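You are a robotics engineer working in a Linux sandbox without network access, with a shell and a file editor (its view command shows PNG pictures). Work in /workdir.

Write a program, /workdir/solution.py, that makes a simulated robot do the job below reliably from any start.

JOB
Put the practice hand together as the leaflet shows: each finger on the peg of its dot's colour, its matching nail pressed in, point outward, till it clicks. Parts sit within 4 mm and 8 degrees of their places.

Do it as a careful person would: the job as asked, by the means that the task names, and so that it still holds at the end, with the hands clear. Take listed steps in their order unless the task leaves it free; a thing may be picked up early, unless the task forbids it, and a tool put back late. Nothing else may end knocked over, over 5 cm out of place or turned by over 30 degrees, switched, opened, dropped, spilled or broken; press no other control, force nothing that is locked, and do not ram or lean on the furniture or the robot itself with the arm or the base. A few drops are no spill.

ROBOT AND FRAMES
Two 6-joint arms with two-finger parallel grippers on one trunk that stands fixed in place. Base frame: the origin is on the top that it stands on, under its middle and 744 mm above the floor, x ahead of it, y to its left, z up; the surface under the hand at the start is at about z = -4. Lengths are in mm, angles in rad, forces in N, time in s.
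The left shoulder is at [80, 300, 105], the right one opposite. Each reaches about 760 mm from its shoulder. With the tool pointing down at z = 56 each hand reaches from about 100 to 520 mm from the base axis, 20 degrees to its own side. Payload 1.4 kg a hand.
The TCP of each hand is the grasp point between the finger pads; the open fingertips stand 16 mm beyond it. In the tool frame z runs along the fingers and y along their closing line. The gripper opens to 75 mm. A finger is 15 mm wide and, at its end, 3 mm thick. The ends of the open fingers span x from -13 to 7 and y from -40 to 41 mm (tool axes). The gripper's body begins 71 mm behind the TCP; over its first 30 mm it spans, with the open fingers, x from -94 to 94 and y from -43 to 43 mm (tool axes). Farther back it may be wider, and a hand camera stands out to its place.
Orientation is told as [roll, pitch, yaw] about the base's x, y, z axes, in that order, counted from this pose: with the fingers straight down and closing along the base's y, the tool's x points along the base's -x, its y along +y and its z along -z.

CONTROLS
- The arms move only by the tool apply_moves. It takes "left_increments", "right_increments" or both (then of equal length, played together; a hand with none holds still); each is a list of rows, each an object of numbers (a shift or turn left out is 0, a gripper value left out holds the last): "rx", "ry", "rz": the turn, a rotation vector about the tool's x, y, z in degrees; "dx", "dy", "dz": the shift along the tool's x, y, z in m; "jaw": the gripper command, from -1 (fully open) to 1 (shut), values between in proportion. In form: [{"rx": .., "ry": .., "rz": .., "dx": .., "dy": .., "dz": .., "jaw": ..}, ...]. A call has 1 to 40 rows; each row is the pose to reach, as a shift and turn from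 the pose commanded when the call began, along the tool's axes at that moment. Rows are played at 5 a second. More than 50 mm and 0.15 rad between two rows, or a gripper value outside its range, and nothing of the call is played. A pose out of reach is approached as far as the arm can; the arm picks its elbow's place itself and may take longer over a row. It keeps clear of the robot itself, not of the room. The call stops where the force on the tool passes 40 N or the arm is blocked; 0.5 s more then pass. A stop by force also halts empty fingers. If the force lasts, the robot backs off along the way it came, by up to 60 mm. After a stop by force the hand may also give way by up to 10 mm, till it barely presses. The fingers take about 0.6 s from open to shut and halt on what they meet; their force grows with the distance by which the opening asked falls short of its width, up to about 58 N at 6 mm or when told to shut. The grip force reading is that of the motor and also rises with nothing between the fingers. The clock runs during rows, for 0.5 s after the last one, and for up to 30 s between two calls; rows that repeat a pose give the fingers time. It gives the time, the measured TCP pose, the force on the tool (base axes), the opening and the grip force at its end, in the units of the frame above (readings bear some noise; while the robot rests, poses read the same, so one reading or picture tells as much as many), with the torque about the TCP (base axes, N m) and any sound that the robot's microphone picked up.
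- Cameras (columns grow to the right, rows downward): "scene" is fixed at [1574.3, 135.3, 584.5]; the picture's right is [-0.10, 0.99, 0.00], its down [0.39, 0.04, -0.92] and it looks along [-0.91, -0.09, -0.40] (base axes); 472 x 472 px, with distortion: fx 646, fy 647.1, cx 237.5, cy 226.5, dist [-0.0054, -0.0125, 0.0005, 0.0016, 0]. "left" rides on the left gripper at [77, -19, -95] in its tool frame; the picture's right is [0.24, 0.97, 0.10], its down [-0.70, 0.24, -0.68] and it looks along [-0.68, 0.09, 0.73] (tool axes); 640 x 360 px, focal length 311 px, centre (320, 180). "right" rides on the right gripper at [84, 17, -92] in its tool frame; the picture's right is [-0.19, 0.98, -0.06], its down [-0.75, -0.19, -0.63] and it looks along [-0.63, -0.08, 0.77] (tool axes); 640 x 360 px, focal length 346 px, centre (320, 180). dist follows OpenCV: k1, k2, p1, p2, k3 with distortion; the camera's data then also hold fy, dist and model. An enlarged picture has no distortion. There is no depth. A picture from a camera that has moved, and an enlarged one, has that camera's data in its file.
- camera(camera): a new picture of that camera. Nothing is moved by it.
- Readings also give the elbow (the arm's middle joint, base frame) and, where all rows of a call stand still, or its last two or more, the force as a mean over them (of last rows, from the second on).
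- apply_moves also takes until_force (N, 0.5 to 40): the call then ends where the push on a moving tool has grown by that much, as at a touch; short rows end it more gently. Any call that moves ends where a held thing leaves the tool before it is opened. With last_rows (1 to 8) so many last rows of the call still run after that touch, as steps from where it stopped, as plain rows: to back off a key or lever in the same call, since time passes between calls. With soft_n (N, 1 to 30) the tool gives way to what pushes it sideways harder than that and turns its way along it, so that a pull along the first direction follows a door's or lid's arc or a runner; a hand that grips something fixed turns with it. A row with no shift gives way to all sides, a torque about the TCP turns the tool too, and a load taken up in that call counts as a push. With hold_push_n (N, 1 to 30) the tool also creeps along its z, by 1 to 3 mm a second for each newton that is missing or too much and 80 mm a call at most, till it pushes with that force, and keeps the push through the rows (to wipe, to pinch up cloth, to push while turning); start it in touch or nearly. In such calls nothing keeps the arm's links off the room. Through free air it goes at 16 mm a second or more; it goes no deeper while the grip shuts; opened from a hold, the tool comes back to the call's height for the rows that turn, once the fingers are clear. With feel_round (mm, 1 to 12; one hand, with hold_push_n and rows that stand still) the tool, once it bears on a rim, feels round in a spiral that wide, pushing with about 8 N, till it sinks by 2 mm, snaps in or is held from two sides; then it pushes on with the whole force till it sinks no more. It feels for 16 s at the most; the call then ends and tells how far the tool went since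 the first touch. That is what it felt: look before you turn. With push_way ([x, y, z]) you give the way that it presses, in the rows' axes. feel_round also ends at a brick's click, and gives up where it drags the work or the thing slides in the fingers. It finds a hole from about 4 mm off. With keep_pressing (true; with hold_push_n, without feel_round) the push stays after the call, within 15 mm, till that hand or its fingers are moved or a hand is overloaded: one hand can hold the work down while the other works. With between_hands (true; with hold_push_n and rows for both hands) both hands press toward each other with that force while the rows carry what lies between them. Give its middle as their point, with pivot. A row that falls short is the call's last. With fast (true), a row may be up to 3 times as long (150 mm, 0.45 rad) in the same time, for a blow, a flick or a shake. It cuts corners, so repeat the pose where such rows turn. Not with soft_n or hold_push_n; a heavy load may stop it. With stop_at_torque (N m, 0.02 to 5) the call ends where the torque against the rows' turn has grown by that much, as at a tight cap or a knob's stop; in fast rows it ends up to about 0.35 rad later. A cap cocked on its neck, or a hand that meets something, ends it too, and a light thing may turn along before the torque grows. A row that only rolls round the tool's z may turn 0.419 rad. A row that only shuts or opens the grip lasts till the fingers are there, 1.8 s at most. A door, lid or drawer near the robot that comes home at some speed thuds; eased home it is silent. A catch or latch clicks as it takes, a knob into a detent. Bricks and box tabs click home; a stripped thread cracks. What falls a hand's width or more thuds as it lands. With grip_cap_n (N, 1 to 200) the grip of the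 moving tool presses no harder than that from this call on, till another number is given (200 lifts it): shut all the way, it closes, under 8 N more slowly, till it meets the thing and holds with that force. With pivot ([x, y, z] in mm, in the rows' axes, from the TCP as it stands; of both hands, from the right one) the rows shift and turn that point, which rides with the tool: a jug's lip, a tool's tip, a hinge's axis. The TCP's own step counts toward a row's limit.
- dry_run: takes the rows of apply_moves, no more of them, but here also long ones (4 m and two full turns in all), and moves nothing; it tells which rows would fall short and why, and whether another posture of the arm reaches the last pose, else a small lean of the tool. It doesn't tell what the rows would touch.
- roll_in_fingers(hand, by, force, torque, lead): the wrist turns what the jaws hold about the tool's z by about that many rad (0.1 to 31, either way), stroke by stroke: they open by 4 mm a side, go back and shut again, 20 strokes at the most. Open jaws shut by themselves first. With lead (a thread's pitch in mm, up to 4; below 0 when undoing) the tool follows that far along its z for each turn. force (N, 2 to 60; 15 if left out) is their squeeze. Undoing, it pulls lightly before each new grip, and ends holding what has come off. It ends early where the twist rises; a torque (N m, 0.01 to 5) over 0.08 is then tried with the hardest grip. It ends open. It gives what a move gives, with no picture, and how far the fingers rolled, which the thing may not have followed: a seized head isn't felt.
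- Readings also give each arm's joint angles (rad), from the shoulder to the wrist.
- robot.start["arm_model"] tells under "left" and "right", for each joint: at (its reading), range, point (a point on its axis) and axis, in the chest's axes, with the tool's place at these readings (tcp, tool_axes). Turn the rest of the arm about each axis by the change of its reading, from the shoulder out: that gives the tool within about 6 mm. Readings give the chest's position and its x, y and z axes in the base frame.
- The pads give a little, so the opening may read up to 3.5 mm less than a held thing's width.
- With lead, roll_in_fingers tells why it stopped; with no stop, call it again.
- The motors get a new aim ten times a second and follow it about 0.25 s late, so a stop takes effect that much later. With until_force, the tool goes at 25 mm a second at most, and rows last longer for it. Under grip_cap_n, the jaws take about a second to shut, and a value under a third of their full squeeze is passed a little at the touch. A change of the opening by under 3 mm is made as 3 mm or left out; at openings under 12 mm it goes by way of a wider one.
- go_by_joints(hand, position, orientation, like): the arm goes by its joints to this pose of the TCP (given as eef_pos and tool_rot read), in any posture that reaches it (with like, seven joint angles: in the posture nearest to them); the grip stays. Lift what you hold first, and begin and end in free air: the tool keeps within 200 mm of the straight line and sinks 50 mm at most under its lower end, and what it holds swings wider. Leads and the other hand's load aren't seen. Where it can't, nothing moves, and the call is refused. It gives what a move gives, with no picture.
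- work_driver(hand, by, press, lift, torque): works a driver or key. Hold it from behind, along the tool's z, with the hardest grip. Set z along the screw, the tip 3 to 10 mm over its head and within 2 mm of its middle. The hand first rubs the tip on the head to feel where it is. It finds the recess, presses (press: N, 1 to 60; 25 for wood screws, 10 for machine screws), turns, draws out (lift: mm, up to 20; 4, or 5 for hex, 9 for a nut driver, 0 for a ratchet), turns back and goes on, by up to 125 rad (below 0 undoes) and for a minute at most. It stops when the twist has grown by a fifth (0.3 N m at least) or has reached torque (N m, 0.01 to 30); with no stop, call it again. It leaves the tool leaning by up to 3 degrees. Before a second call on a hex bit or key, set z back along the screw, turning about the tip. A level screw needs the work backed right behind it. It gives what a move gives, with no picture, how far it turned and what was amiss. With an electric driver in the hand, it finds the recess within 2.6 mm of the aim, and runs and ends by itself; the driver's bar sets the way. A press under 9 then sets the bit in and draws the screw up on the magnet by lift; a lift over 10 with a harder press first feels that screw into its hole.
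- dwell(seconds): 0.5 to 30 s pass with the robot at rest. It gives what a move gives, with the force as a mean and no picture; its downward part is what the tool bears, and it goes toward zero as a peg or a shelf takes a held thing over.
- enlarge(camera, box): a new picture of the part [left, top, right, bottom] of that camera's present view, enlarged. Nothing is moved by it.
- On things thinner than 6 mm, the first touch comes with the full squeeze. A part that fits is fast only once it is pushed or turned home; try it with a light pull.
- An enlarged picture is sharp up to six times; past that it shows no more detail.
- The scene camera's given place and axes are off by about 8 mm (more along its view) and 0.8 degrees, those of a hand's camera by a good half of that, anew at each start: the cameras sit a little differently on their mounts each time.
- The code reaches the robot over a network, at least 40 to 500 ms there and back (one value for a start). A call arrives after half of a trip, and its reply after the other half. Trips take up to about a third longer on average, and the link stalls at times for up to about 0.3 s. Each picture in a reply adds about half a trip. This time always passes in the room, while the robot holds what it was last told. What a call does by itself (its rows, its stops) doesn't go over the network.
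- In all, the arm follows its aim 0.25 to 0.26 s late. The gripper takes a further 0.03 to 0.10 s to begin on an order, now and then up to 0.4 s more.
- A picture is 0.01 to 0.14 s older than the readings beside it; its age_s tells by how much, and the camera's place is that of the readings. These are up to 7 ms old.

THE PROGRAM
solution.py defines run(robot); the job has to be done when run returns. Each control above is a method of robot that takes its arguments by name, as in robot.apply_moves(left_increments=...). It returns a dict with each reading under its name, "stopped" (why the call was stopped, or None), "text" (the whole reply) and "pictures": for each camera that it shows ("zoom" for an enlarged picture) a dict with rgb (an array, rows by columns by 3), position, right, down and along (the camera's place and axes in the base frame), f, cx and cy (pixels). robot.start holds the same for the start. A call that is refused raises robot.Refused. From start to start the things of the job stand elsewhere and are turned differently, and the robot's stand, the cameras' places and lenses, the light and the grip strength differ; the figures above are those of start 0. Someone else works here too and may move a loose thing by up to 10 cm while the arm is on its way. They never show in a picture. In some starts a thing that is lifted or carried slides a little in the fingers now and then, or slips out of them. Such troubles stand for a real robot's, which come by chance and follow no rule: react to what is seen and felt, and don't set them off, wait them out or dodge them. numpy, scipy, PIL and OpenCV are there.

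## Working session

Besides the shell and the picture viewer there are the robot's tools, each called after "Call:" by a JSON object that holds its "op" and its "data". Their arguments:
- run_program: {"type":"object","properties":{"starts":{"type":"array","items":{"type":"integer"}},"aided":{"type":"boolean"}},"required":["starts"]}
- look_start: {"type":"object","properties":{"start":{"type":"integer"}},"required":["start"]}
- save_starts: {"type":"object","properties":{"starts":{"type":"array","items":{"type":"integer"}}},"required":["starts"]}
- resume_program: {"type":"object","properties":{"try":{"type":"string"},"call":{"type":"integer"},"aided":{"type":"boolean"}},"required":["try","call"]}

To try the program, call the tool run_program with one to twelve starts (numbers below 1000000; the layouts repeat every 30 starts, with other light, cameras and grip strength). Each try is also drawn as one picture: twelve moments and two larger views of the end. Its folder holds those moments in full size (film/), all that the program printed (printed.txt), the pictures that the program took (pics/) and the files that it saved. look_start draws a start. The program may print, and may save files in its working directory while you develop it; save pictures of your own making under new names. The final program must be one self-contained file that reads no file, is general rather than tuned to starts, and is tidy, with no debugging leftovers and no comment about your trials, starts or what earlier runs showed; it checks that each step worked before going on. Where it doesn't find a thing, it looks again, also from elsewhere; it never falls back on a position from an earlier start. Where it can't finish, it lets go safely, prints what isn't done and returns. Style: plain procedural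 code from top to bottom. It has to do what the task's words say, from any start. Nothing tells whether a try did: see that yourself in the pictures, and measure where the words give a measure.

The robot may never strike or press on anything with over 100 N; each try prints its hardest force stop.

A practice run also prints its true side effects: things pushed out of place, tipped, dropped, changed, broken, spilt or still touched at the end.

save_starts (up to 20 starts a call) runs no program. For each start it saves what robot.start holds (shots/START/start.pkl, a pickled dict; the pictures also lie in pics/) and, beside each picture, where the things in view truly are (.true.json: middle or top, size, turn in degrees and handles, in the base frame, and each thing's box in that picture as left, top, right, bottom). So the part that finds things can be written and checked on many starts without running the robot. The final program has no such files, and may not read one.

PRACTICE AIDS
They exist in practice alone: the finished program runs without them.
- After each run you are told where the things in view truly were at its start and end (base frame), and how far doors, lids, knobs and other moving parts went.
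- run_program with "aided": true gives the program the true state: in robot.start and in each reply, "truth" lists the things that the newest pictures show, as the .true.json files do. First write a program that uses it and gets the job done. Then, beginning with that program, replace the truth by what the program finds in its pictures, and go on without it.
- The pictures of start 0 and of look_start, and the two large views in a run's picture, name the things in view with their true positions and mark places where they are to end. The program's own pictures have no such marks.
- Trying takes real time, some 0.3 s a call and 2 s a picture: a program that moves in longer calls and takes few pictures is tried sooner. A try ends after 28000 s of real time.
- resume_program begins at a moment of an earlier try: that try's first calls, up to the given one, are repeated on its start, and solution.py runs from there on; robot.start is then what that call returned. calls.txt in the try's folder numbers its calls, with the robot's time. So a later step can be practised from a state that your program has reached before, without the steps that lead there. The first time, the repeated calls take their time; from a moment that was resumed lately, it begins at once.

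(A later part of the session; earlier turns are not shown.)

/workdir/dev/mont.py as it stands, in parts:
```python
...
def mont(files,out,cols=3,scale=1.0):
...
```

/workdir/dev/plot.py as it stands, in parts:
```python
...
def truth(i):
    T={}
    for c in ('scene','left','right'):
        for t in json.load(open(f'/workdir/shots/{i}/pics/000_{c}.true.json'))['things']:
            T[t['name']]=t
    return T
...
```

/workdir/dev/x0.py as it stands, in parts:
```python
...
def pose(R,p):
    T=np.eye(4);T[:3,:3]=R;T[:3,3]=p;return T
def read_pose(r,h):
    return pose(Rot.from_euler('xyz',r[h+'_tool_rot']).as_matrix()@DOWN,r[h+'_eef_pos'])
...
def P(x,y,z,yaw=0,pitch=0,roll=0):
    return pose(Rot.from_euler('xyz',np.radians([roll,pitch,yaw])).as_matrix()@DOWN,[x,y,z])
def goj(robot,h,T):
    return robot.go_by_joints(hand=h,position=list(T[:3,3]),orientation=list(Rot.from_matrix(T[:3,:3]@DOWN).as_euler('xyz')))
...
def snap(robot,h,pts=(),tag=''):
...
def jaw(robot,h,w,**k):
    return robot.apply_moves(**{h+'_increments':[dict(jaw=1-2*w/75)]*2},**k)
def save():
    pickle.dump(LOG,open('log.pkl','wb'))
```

View /workdir/pics/m.png

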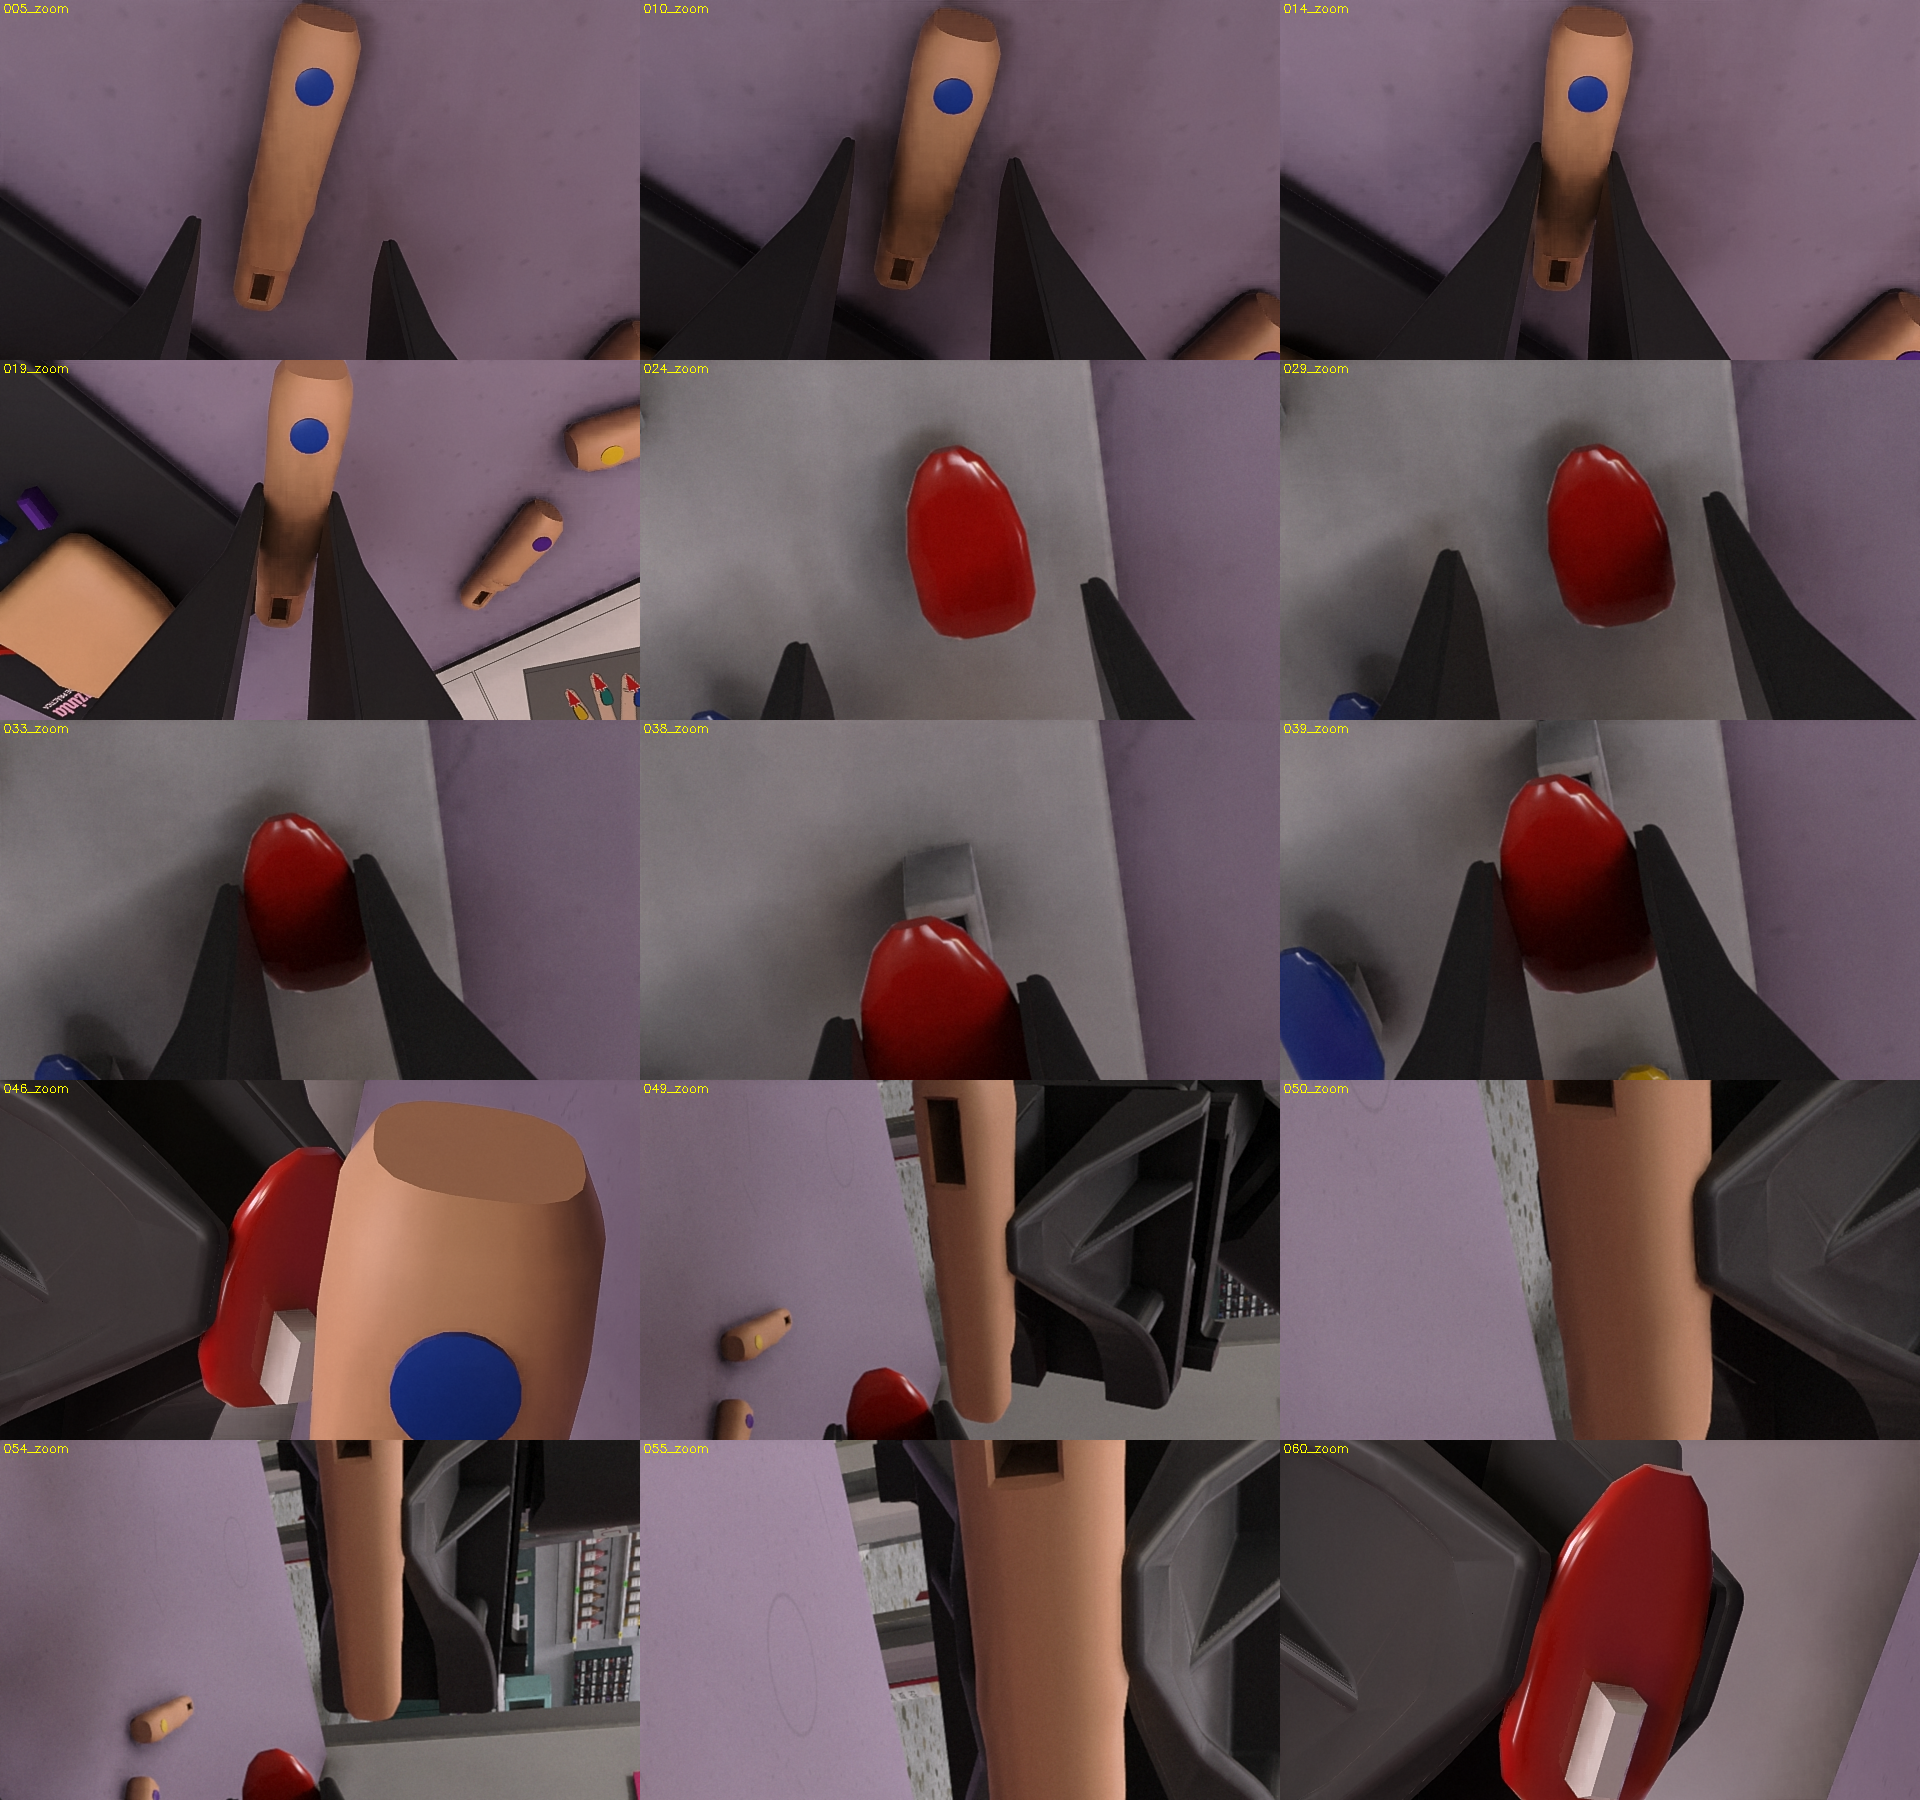

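```bash
cd /workdir
cat > dev/kin.py <<'E'
import numpy as np
from scipy.spatial.transform import Rotation as Rot
def unit(v):
    return v/np.linalg.norm(v)
def arm_geometry(start,hand):
    m=start['arm_model'][hand]
    pt=np.array(m['point'])+[0,0,start['chest position'][2]]; ax=np.array(m['axis']); q=np.array(m['at'])
    R=np.array(m['tool_axes']).T; tcp=np.array(m['tcp'])+[0,0,start['chest position'][2]]
    wrist=pt[6]+ax[6]*((pt[5]-pt[6])@ax[6])
    a=dict(foot=pt[0][:2],out=np.linalg.norm(pt[1][:2]-pt[0][:2]),height=pt[1][2],upper=np.linalg.norm(pt[3]-pt[1]),fore=np.linalg.norm(pt[4]-pt[3]),neck=np.linalg.norm(wrist-pt[4]),wrist=R.T@(wrist-tcp))
    T=np.eye(4);T[:3,:3]=R;T[:3,3]=tcp
    g,_=posture(a,T)
    idx=[0,1,3,4,5,6]
    a['sign']=np.sign([ax[0][2],1,1,1,ax[5][:2]@unit(pt[4][:2]-pt[0][:2]),ax[6][2]])
    a['zero']=g-a['sign']*q[idx]
    a['range']=np.sort(a['zero'][:,None]+a['sign'][:,None]*np.array(m['range'])[idx],axis=1)
    return a
def posture(a,T):
    """angles: azimuth, shoulder (from vertical), elbow bend, wrist pitch, wrist side, roll"""
    R=T[:3,:3]; W=T[:3,3]+R@a['wrist']
    az=np.arctan2(W[1]-a['foot'][1],W[0]-a['foot'][0])
    e=np.array([np.cos(az),np.sin(az),0]); n=np.array([-e[1],e[0],0])
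    z=R[:,2]; side=np.arcsin(np.clip(z@n,-1,1)); u=unit(z-(z@n)*n)
    S=np.r_[a['foot'],a['height']]+a['out']*e; K=W-a['neck']*u
    d=np.linalg.norm(K-S); U,F=a['upper'],a['fore']
    if d>U+F: return None,None
    sh=np.arctan2((K-S)@e,(K-S)[2])-np.arccos(np.clip((U*U+d*d-F*F)/(2*U*d),-1,1))
    el=np.pi-np.arccos(np.clip((U*U+F*F-d*d)/(2*U*F),-1,1))
    pitch=np.pi-np.arctan2(u@e,-u[2])-sh-el
    f=np.cross(u,n); y0=np.cross(f,z)
    roll=np.arctan2(-R[:,0]@y0,-R[:,0]@f)
    E=S+U*(np.sin(sh)*e+[0,0,np.cos(sh)])
    return np.array([az,sh,el,pitch,side,roll]),np.array([S,E,K,W])
def forward(a,g):
    Rz=Rot.from_rotvec([0,0,g[0]]).as_matrix(); p=np.r_[a['foot'],a['height']]+a['out']*Rz[:,0]; R=Rz
    for k,L in ((1,a['upper']),(2,a['fore']),(3,a['neck'])):
        R=R@Rot.from_rotvec([0,g[k],0]).as_matrix(); p=p+L*R[:,2]
    R=R@Rot.from_rotvec([-g[4],0,0]).as_matrix()@Rot.from_rotvec([0,0,-g[5]]).as_matrix()
    T=np.eye(4);T[:3,:3]=R;T[:3,3]=p-R@a['wrist'];return T
def feasible(a,T,m=0.05):
    g,_=posture(a,T)
    return g is not None and (g>a['range'][:,0]+m).all() and (g<a['range'][:,1]-m).all() and g[2]>0.35
E
cat > dev/t.py <<'E'
import sys; sys.path.insert(0,'dev')
from x0 import *; from kin import *; from plot import truth
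np.set_printoptions(precision=3,suppress=True,linewidth=200)
s=pickle.load(open('shots/4/start.pkl','rb'))
A={h:arm_geometry(s,h) for h in ('left','right')}
print(A)
for e in pickle.load(open('runs/006_start4/log.pkl','rb')):
    h=e['h']; a=A[h]
    if h+'_eef_pos' not in e['r']: print('no',h); continue
    T=read_pose(e['r'],h); g,_=posture(a,T)
    print(h,g,(g-a['zero'])*a['sign']-np.array(e['r'][h+'_joint angles'])[[0,1,3,4,5,6]],np.abs(forward(a,g)-T).max())
print({(t['name'],t['tilt']) for i in range(40) for t in truth(i).values()})
sz={}
for i in range(30):
    T=truth(i); b=T['practice hand board']['size']; hs=T['nail holder']['size']; s=(b[0]+b[1]+hs[1])/(206+230+195)
    H=T['nail holder']; a=np.radians(H['yaw'])
    for n,t in T.items():
        d=np.array(t['centre'][:2])-H['centre'][:2]
        sz.setdefault(n,[]).append(np.r_[t['size'],np.array(t['foot_top_z'])-H['foot_top_z'][0],d@[np.cos(a),np.sin(a)],d@[-np.sin(a),np.cos(a)]]/s)
for n,v in sz.items(): print(n,np.mean(v,0),np.std(v,0))
E
python3 dev/t.py
```

```text
{'left': {'foot': array([ 60., 300.]), 'out': np.float64(20.00099997500125), 'height': np.float64(105.0), 'upper': np.float64(264.02774475422086), 'fore': np.float64(252.1794995633071), 'neck': np.float64(74.06701054887256), 'wrist': array([ -43.957,    0.012, -166.281]), 'sign': array([-1.,  1.,  1.,  1.,  1.,  1.]), 'zero': array([-0.   ,  0.   , -0.24 ,  0.24 , -1.571,  0.   ]), 'range': array([[-3.019,  2.583],
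       [-1.536,  2.06 ],
       [-0.205,  2.814],
       [-1.296,  1.776],
       [-1.536,  1.536],
       [-2.059,  2.06 ]])}, 'right': {'foot': array([  60., -300.]), 'out': np.float64(20.00099997500125), 'height': np.float64(105.0), 'upper': np.float64(264.0531196558753), 'fore': np.float64(252.22824980560762), 'neck': np.float64(74.00312928068125), 'wrist': array([ -44.037,    0.   , -166.321]), 'sign': array([ 1.,  1.,  1.,  1., -1., -1.]), 'zero': array([-0.   ,  0.   , -0.241,  0.24 ,  1.571,  0.   ]), 'range': array([[-2.583,  3.019],
       [-1.536,  2.06 ],
       [-0.206,  2.814],
       [-1.295,  1.776],
       [-1.536,  1.536],
       [-2.059,  2.06 ]])}}
left [-0.553  0.398  1.412  1.336 -0.003 -0.371] [ 0.    -0.    -0.001  0.001  0.001 -0.001] 8.526512829121202e-14
left [-0.555  0.425  1.509  1.204 -0.004 -0.368] [-0.     0.001 -0.001  0.     0.    -0.   ] 5.684341886080802e-14
left [-0.555  0.424  1.51   1.203  0.    -0.368] [ 0.     0.    -0.001 -0.001  0.     0.   ] 1.652011860642233e-13
left [-0.553  0.364  1.267  1.518 -0.    -0.37 ] [-0.    -0.001  0.002 -0.001 -0.    -0.   ] 1.1368683772161603e-13
right [ 0.207  0.274  1.576  1.297  0.004 -0.238] [-0.001  0.002 -0.001  0.     0.001  0.002] 1.7053025658242404e-13
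right [ 0.208  0.294  1.639  1.205  0.004 -0.24 ] [-0.    -0.001  0.001 -0.     0.     0.001] 1.4921397450962104e-13
right [ 0.209  0.296  1.645  1.2    0.002 -0.24 ] [ 0.001  0.001 -0.001  0.001 -0.    -0.001] 6.394884621840902e-14
right [ 0.208  0.271  1.568  1.309  0.002 -0.24 ] [ 0.    -0.001  0.001 -0.001  0.    -0.001] 6.394884621840902e-14
left [-0.323 -0.058  1.943  0.392 -1.152  0.906] [ 0.    -0.001 -0.002  0.002 -0.001 -0.   ] 1.1368683772161603e-13
right [ 0.317 -0.059  1.946  0.389  1.157 -0.905] [-0.001 -0.    -0.001  0.002 -0.001 -0.001] 8.526512829121202e-14
right [ 0.317 -0.059  1.946  0.389  1.157 -0.905] [-0.001 -0.    -0.001  0.002 -0.001 -0.001] 8.526512829121202e-14
left [-0.264  0.22   2.053 -0.703 -1.306  1.568] [ 0.     0.002  0.001 -0.004  0.     0.002] 5.684341886080802e-14
{('red false nail', 0), ('practice hand board', 0), ('yellow false nail', 0), ('nail holder', 0), ('leaflet', 0), ('blue false nail', 0), ('practice thumb', 0), ('teal false nail', 0), ('purple false nail', 0), ('practice index finger', 0), ('practice ring finger', 0), ('practice middle finger', 0), ('practice little finger', 0)}
practice hand board [ 205.929  230.048   52.       0.      52.038 -214.075  -20.501] [ 0.241  0.249  0.342  0.     0.426 19.88  88.042]
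practice thumb [  20.973   62.911   19.748    0.      19.924 -380.458 -119.591] [  0.298   0.256   0.286   0.      0.417 128.506 162.317]
practice index finger [  17.923   81.068   19.748    0.      19.924 -408.193  -51.042] [  0.258   0.321   0.286   0.      0.417 123.901 164.013]
practice middle finger [  18.393   92.958   19.748    0.      19.924 -411.709  -62.565] [  0.314   0.223   0.286   0.      0.417 118.827 171.023]
practice ring finger [  17.608   85.874   19.748    0.      19.924 -433.571  -36.494] [  0.316   0.303   0.286   0.      0.417 104.194 156.048]
practice little finger [  15.987   66.994   19.764    0.      19.909 -438.767  -28.101] [  0.274   0.31    0.278   0.      0.416 113.079 189.577]
red false nail [ 17.144  29.929   9.329  13.046  22.263 -23.323  -4.587] [0.284 0.299 0.272 0.453 0.476 0.461 0.47 ]
yellow false nail [ 14.838  29.927   9.337  13.051  22.283 -23.227  67.444] [0.249 0.288 0.267 0.444 0.466 0.575 0.379]
teal false nail [ 14.999  29.929   9.329  13.046  22.263 -23.53  -76.466] [0.268 0.299 0.272 0.453 0.476 0.48  0.462]
blue false nail [14.349 29.927  9.337 13.051 22.283 23.358 31.476] [0.321 0.288 0.267 0.444 0.466 0.492 0.427]
purple false nail [ 13.086  29.913   9.316  12.999  22.229  23.374 -40.486] [0.293 0.291 0.28  0.419 0.471 0.48  0.444]
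leaflet [ 421.758  193.238  266.436    0.     266.476 -240.946  252.567] [29.504 13.513 18.646  0.    18.788 82.757 94.133]
nail holder [ 89.903 195.023  17.923   0.     18.126   0.      0.   ] [0.218 0.219 0.258 0.    0.403 0.    0.   ]
```

```bash
cd /workdir; cat >> dev/x0.py <<'E'
def mount(start,h):
    p=start['pictures'][h]
    return np.linalg.inv(read_pose(start,h))@pose(np.c_[p['right'],p['down'],p['along']],p['position'])
def view(M,X,yaw,tilt,d,zmin):
    T=P(0,0,0,yaw,tilt); C=T@M; ray=C[:3,:3]@np.array([0,-0.27,1]); ray/=np.linalg.norm(ray)
    d=max(d,(zmin+C[2,3]-X[2])/-ray[2])
    T[:3,3]=np.array(X)-d*ray-C[:3,3]
    return T
E
cat dev/x0.py dev/kin.py > solution.py; cat >> solution.py <<'E'
def run(robot):
    s=robot.start; TR={t['name']:t for t in s['truth']}
    A={h:arm_geometry(s,h) for h in ('left','right')}; M={h:mount(s,h) for h in A}
    def loc(n,x,y,z):
        t=TR[n]; a=np.radians(t['yaw']); return np.array([t['centre'][0]+x*np.cos(a)-y*np.sin(a),t['centre'][1]+x*np.sin(a)+y*np.cos(a),t['foot_top_z'][0]+z])
    def visit(h,X,views,zmin,pts,tag):
        az=np.degrees(np.arctan2(X[1]-A[h]['foot'][1],X[0]-60))
        for yaw,tilt,d in views:
            T=view(M[h],X,az+yaw,tilt,d,zmin)
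            back=T@[-94,0,-71,1]
            if not feasible(A[h],T) or back[0]>555 or T[0,3]>530: print('skip',tag,yaw,tilt); continue
            try: goj(robot,h,T)
            except robot.Refused as e: print(e); continue
            snap(robot,h,pts,tag)
    B='practice hand board'
    for h in A:
        visit(h,loc(B,0,0,15),[(-105,0,130),(-70,25,200),(-35,-20,130),(0,10,130),(0,20,260),(35,-20,130),(70,25,200),(105,0,130)],75,[(loc(B,-10,-5,12),35),(loc(B,45,35,12),20)],'board')
        goj(robot,h,P(330,300 if h=='left' else -300,120))
    for c in ('red','yellow','teal','blue','purple'):
        X=TR[c+' false nail']['centre']
        visit('right',X,[(-110,-15,120),(-85,-35,120),(-50,10,120),(0,-30,120),(0,30,120),(50,-10,120),(90,-35,120),(110,20,120)],40,[(X,16)],'nail '+c)
    goj(robot,'right',P(330,-300,120))
    for n in TR:
        if 'finger' in n or 'thumb' in n:
            L=TR[n]['size'][1]
            visit('left',TR[n]['centre'],[(-110,-15,120),(-80,-30,120),(-50,10,120),(-20,-30,120),(0,30,120),(35,-25,120),(60,10,120),(90,-30,120),(110,20,120)],40,[(loc(n,0,L/4,12),25),(loc(n,0,-L/4,12),25)],n)
    for h in A:
        goj(robot,h,P(250,300 if h=='left' else -350,60))
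        for w in (75,60,45,30,15,0):
            jaw(robot,h,w); snap(robot,h,[((250,300 if h=='left' else -350,50),25)],'jaw')
    save()
E
```

```text
(no output)
```

Call:
{"op": "run_program", "data": {"starts": [2], "aided": true}}

```text
start 2: the program ran to its end; ended at 369 s after 404 calls; force stops 0; side effects: none; picture: runs/007_start2/film.png
truly, at the start (base frame, mm): practice hand board middle [376.0, 13.0, 17.0], turned -94.0 degrees; practice thumb middle [443.0, 220.0, 1.0], turned -177.0 degrees; practice index finger middle [136.0, 211.0, 1.0], turned -87.0 degrees; practice middle finger middle [293.0, 371.0, 1.0], turned -59.0 degrees; practice ring finger middle [303.0, 215.0, 1.0], turned 166.0 degrees; practice little finger middle [468.0, 412.0, 1.0], turned 157.0 degrees; red false nail middle [405.0, -166.0, 9.0], turned -103.0 degrees; yellow false nail middle [475.0, -183.0, 9.0], turned -103.0 degrees; teal false nail middle [335.0, -150.0, 9.0], turned -103.0 degrees; blue false nail middle [430.0, -220.0, 9.0], turned -103.0 degrees; purple false nail middle [360.0, -203.0, 9.0], turned -103.0 degrees; nail holder middle [404.0, -190.0, 0.0], turned -103.0 degrees; leaflet middle [648.0, 17.0, 123.0], turned -91.0 degrees
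truly, at the end (base frame, mm): practice hand board middle [376.0, 13.0, 17.0], turned -94.0 degrees; practice thumb middle [443.0, 220.0, 1.0], turned -177.0 degrees; practice index finger middle [136.0, 211.0, 1.0], turned -87.0 degrees; practice middle finger middle [293.0, 371.0, 1.0], turned -59.0 degrees; practice ring finger middle [303.0, 215.0, 1.0], turned 166.0 degrees; practice little finger middle [468.0, 412.0, 1.0], turned 157.0 degrees; red false nail middle [413.0, -128.0, 9.0], turned -102.0 degrees; yellow false nail middle [483.0, -143.0, 9.0], turned -102.0 degrees; teal false nail middle [343.0, -113.0, 9.0], turned -102.0 degrees; blue false nail middle [438.0, -182.0, 9.0], turned -102.0 degrees; purple false nail middle [367.0, -165.0, 9.0], turned -103.0 degrees; nail holder middle [412.0, -152.0, 0.0], turned -102.0 degrees
skip board -70 25
skip board 0 10
skip board 0 20
skip board 70 25
skip board -70 25
skip board 0 10
skip board 0 20
skip board 70 25
skip nail red 0 30
skip nail yellow -50 10
skip nail yellow 0 30
skip nail teal 0 30
skip nail blue 0 30
skip nail purple 0 30
skip practice thumb 0 30
it found no way there; nothing moved
it found no way there; nothing moved
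it found no way there; nothing moved
it found no way there; nothing moved
it found no way there; nothing moved
skip practice middle finger 0 30
skip practice ring finger 0 30
skip practice little finger -50 10
skip practice little finger 0 30
skip practice little finger 60 10
```

```bash
cd /workdir; cat > dev/t.py <<'E'
import sys; sys.path.insert(0,'dev')
from x0 import *; from mont import mont
L=pickle.load(open('runs/007_start2/log.pkl','rb'))
print([(i,e['tag'][-8:]) for i,e in enumerate(L)])
mont([p['rgb'][...,::-1] for i in (0,1,5,7) for p in L[i]['pics']]+[L[i]['pics'][1]['rgb'][...,::-1] for i in (8,9,11)],'pics/m.png',3,1)
E
python3 dev/t.py
```

```text
[(0, 'board'), (1, 'board'), (2, 'board'), (3, 'board'), (4, 'board'), (5, 'board'), (6, 'board'), (7, 'board'), (8, 'nail red'), (9, 'nail red'), (10, 'nail red'), (11, 'nail red'), (12, 'nail red'), (13, 'nail red'), (14, 'nail red'), (15, 'l yellow'), (16, 'l yellow'), (17, 'l yellow'), (18, 'l yellow'), (19, 'l yellow'), (20, 'l yellow'), (21, 'ail teal'), (22, 'ail teal'), (23, 'ail teal'), (24, 'ail teal'), (25, 'ail teal'), (26, 'ail teal'), (27, 'ail teal'), (28, 'ail blue'), (29, 'ail blue'), (30, 'ail blue'), (31, 'ail blue'), (32, 'ail blue'), (33, 'ail blue'), (34, 'ail blue'), (35, 'l purple'), (36, 'l purple'), (37, 'l purple'), (38, 'l purple'), (39, 'l purple'), (40, 'l purple'), (41, 'l purple'), (42, 'ce thumb'), (43, 'ce thumb'), (44, 'ce thumb'), (45, 'ce thumb'), (46, 'ce thumb'), (47, 'ce thumb'), (48, 'ce thumb'), (49, 'ce thumb'), (50, 'x finger'), (51, 'x finger'), (52, 'x finger'), (53, 'x finger'), (54, 'e finger'), (55, 'e finger'), (56, 'e finger'), (57, 'e finger'), (58, 'e finger'), (59, 'e finger'), (60, 'e finger'), (61, 'e finger'), (62, 'g finger'), (63, 'g finger'), (64, 'g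 finger'), (65, 'g finger'), (66, 'g finger'), (67, 'g finger'), (68, 'g finger'), (69, 'g finger'), (70, 'e finger'), (71, 'e finger'), (72, 'e finger'), (73, 'e finger'), (74, 'e finger'), (75, 'e finger'), (76, 'jaw'), (77, 'jaw'), (78, 'jaw'), (79, 'jaw'), (80, 'jaw'), (81, 'jaw'), (82, 'jaw'), (83, 'jaw'), (84, 'jaw'), (85, 'jaw'), (86, 'jaw'), (87, 'jaw')]
```

View /workdir/pics/m.png

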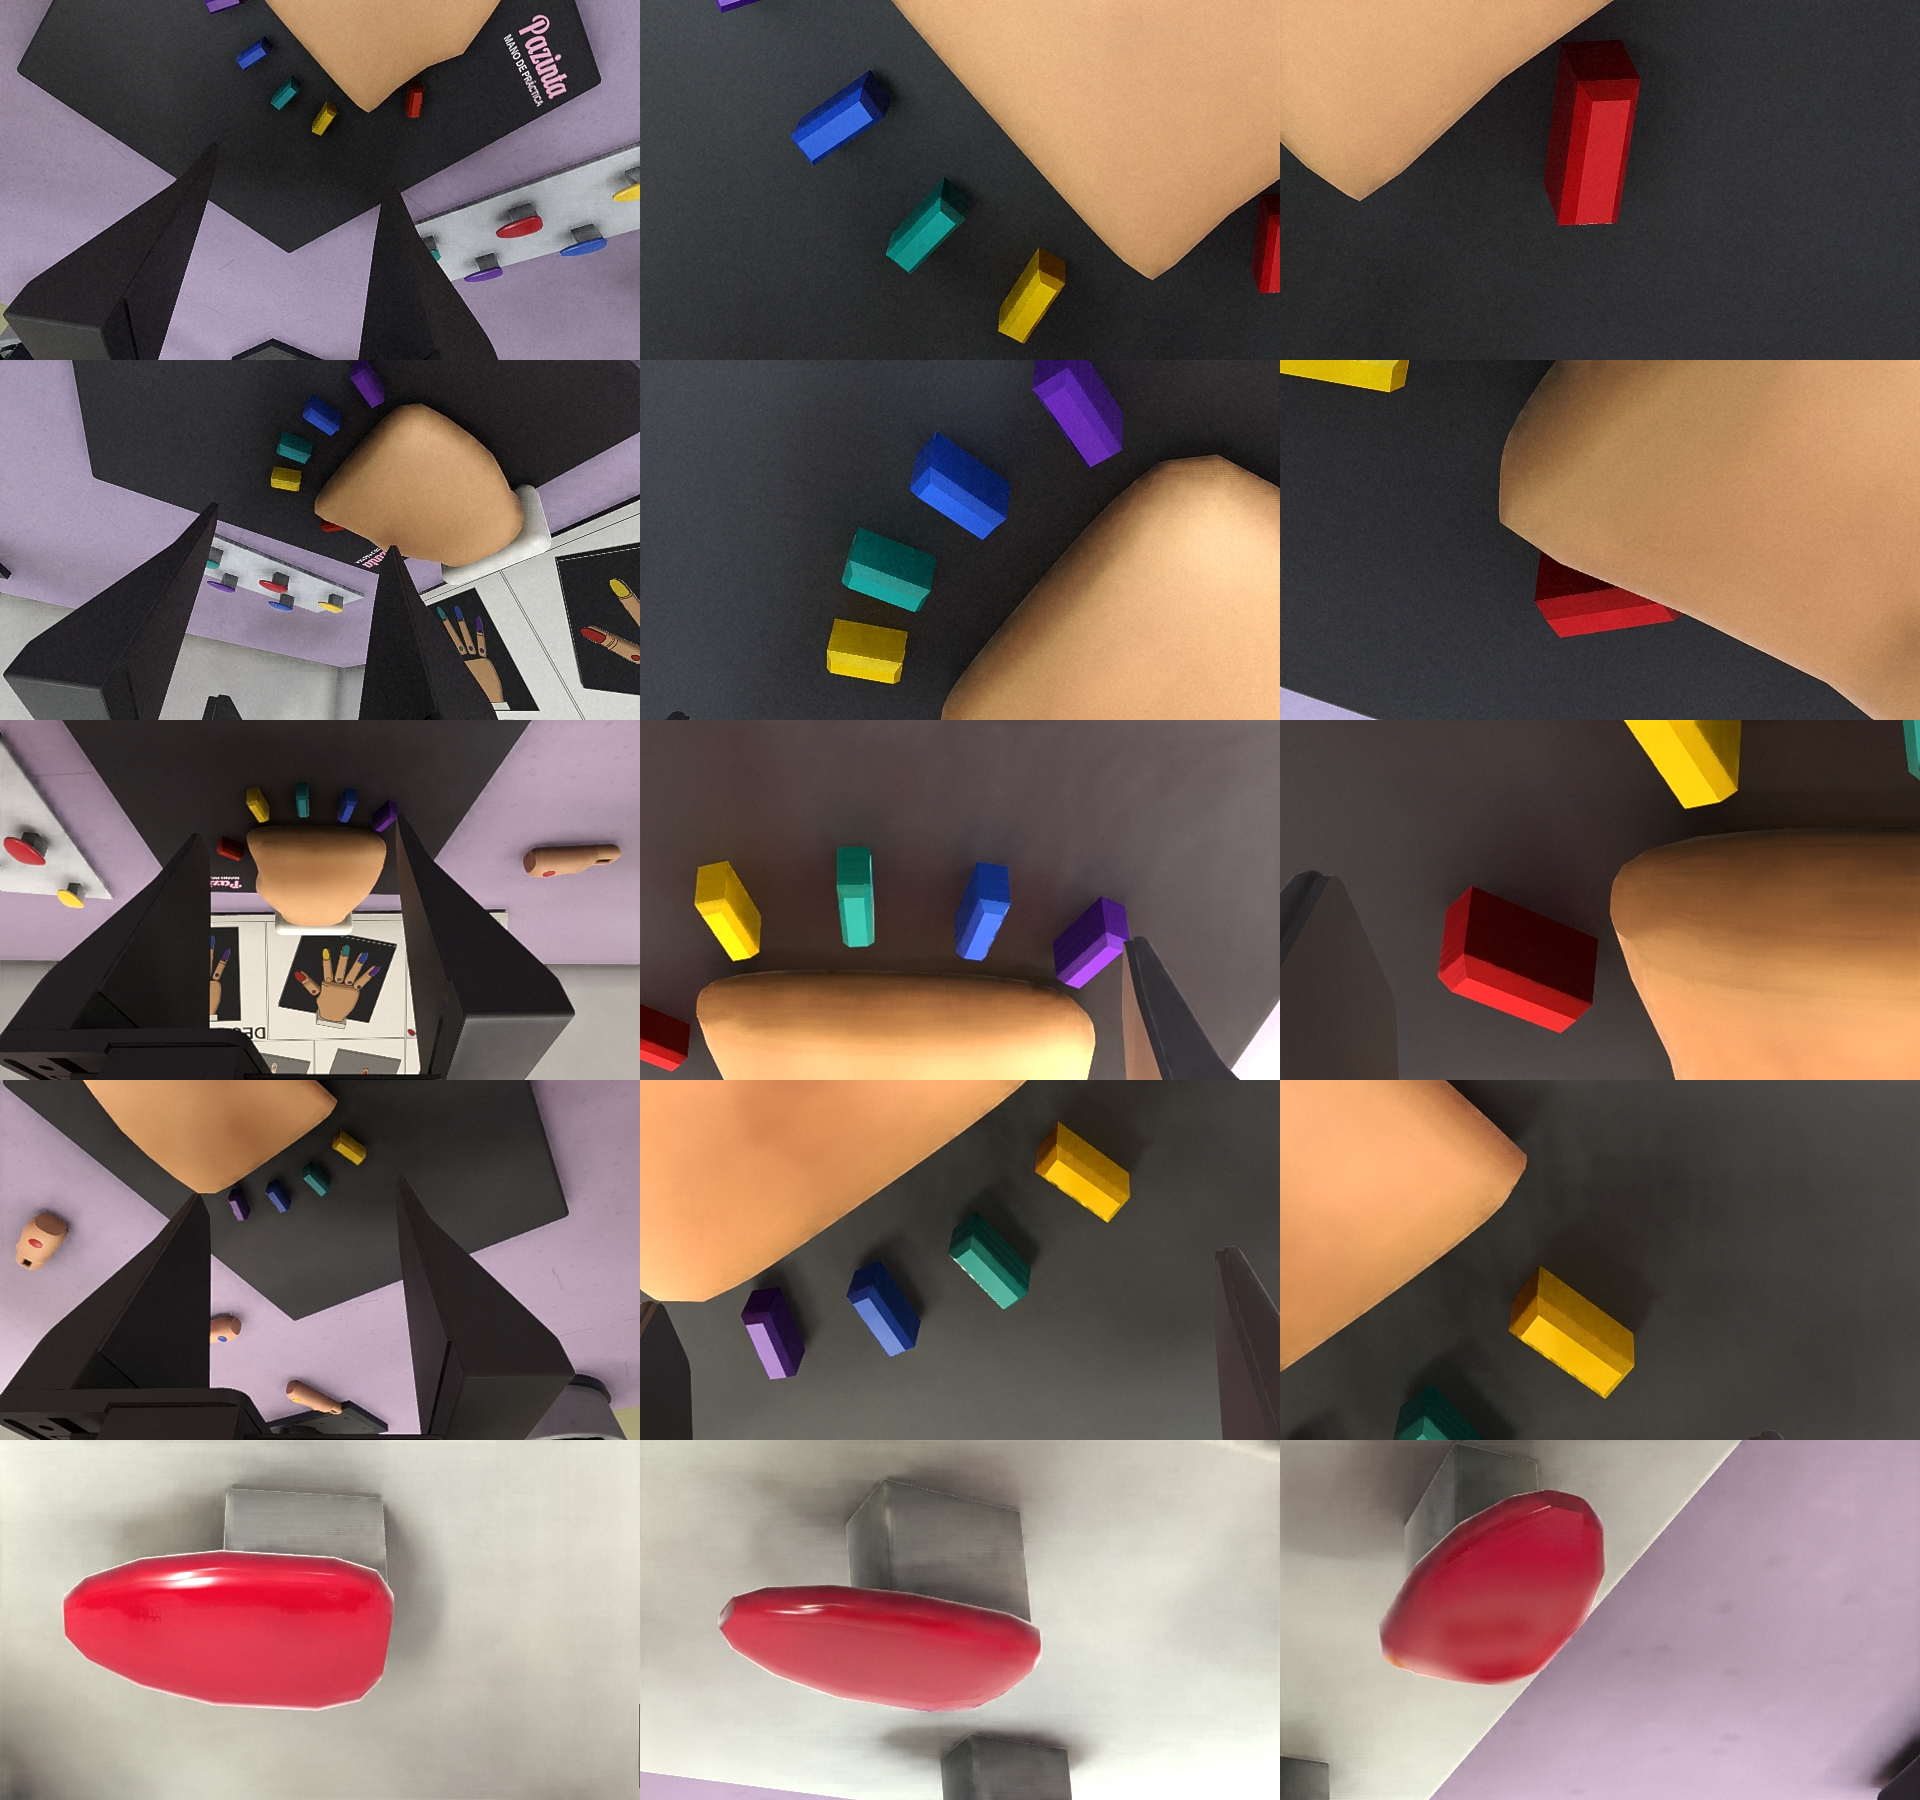

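```bash
cd /workdir; cat > dev/ortho.py <<'E'
import sys; sys.path.insert(0,'/workdir/dev')
from x0 import *; from mont import mont; from plot import truth
import cv2, json
def load(f):
    p=json.load(open(f[:-4]+'.json')); p['rgb']=cv2.imread(f)[...,::-1].copy(); return p
def cam(p): return pose(np.c_[p['right'],p['down'],p['along']],p['position'])
def tpose(t): return pose(Rot.from_euler('z',t['yaw'],degrees=True).as_matrix(),t['centre'][:2]+[t['foot_top_z'][0]])
def ortho(p,C,T,z,xr,yr,k,s=1,grid=10,plane='xy'):
    xs=np.arange(xr[0],xr[1],1/k); ys=np.arange(yr[1],yr[0],-1/k); X,Y=np.meshgrid(xs,ys)
    Q=np.stack([X,Y,X*0+z] if plane=='xy' else [X*0+z,X,Y] if plane=='yz' else [X,X*0+z,Y],-1)*s; M=np.linalg.inv(C)@T; c=Q@M[:3,:3].T+M[:3,3]
    im=cv2.remap(p['rgb'][...,::-1],(p['f']*c[...,0]/c[...,2]+p['cx']-.5).astype('f4'),(p['f']*c[...,1]/c[...,2]+p['cy']-.5).astype('f4'),cv2.INTER_CUBIC).copy()
    for x in range(int(np.ceil(xr[0]/grid))*grid,xr[1],grid):
        cv2.putText(im,str(x),(int((x-xr[0])*k)-8,10),0,0.33,(0,255,255))
        for y in range(int(np.ceil(yr[0]/grid))*grid,yr[1],grid):
            cv2.circle(im,(int((x-xr[0])*k),int((yr[1]-y)*k)),1,(0,255,0),-1); cv2.putText(im,str(y),(0,int((yr[1]-y)*k)+3),0,0.33,(0,255,255))
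    return im
E
cat > dev/t.py <<'E'
from ortho import *
T=truth(4)
p=load('runs/004_start4/pics/005_zoom.png')
a=ortho(p,cam(p),tpose(T['practice hand board']),12,(-120,120),(-130,150),3,1.007)
p=load('runs/004_start4/pics/007_zoom.png');p2=load('runs/004_start4/pics/008_zoom.png')
b=[ortho(q,cam(q),tpose(T['practice '+n]),17,(-22,22),(-60,60),7,1.007) for n,q in (('thumb',p2),('middle finger',p2),('ring finger',p),('little finger',p))]
cv2.imwrite('pics/m.png',np.hstack([a[:840]]+[x[:840] for x in b]))
L=pickle.load(open('runs/007_start2/log.pkl','rb'))
mont([p['rgb'][...,::-1] for i in (45,55,65) for p in L[i]['pics']]+[L[i]['pics'][k]['rgb'][...,::-1] for i,k in ((79,0),(80,1),(87,1))],'pics/m2.png',3,1)
E
python3 dev/t.py
```

```text
(no output)
```

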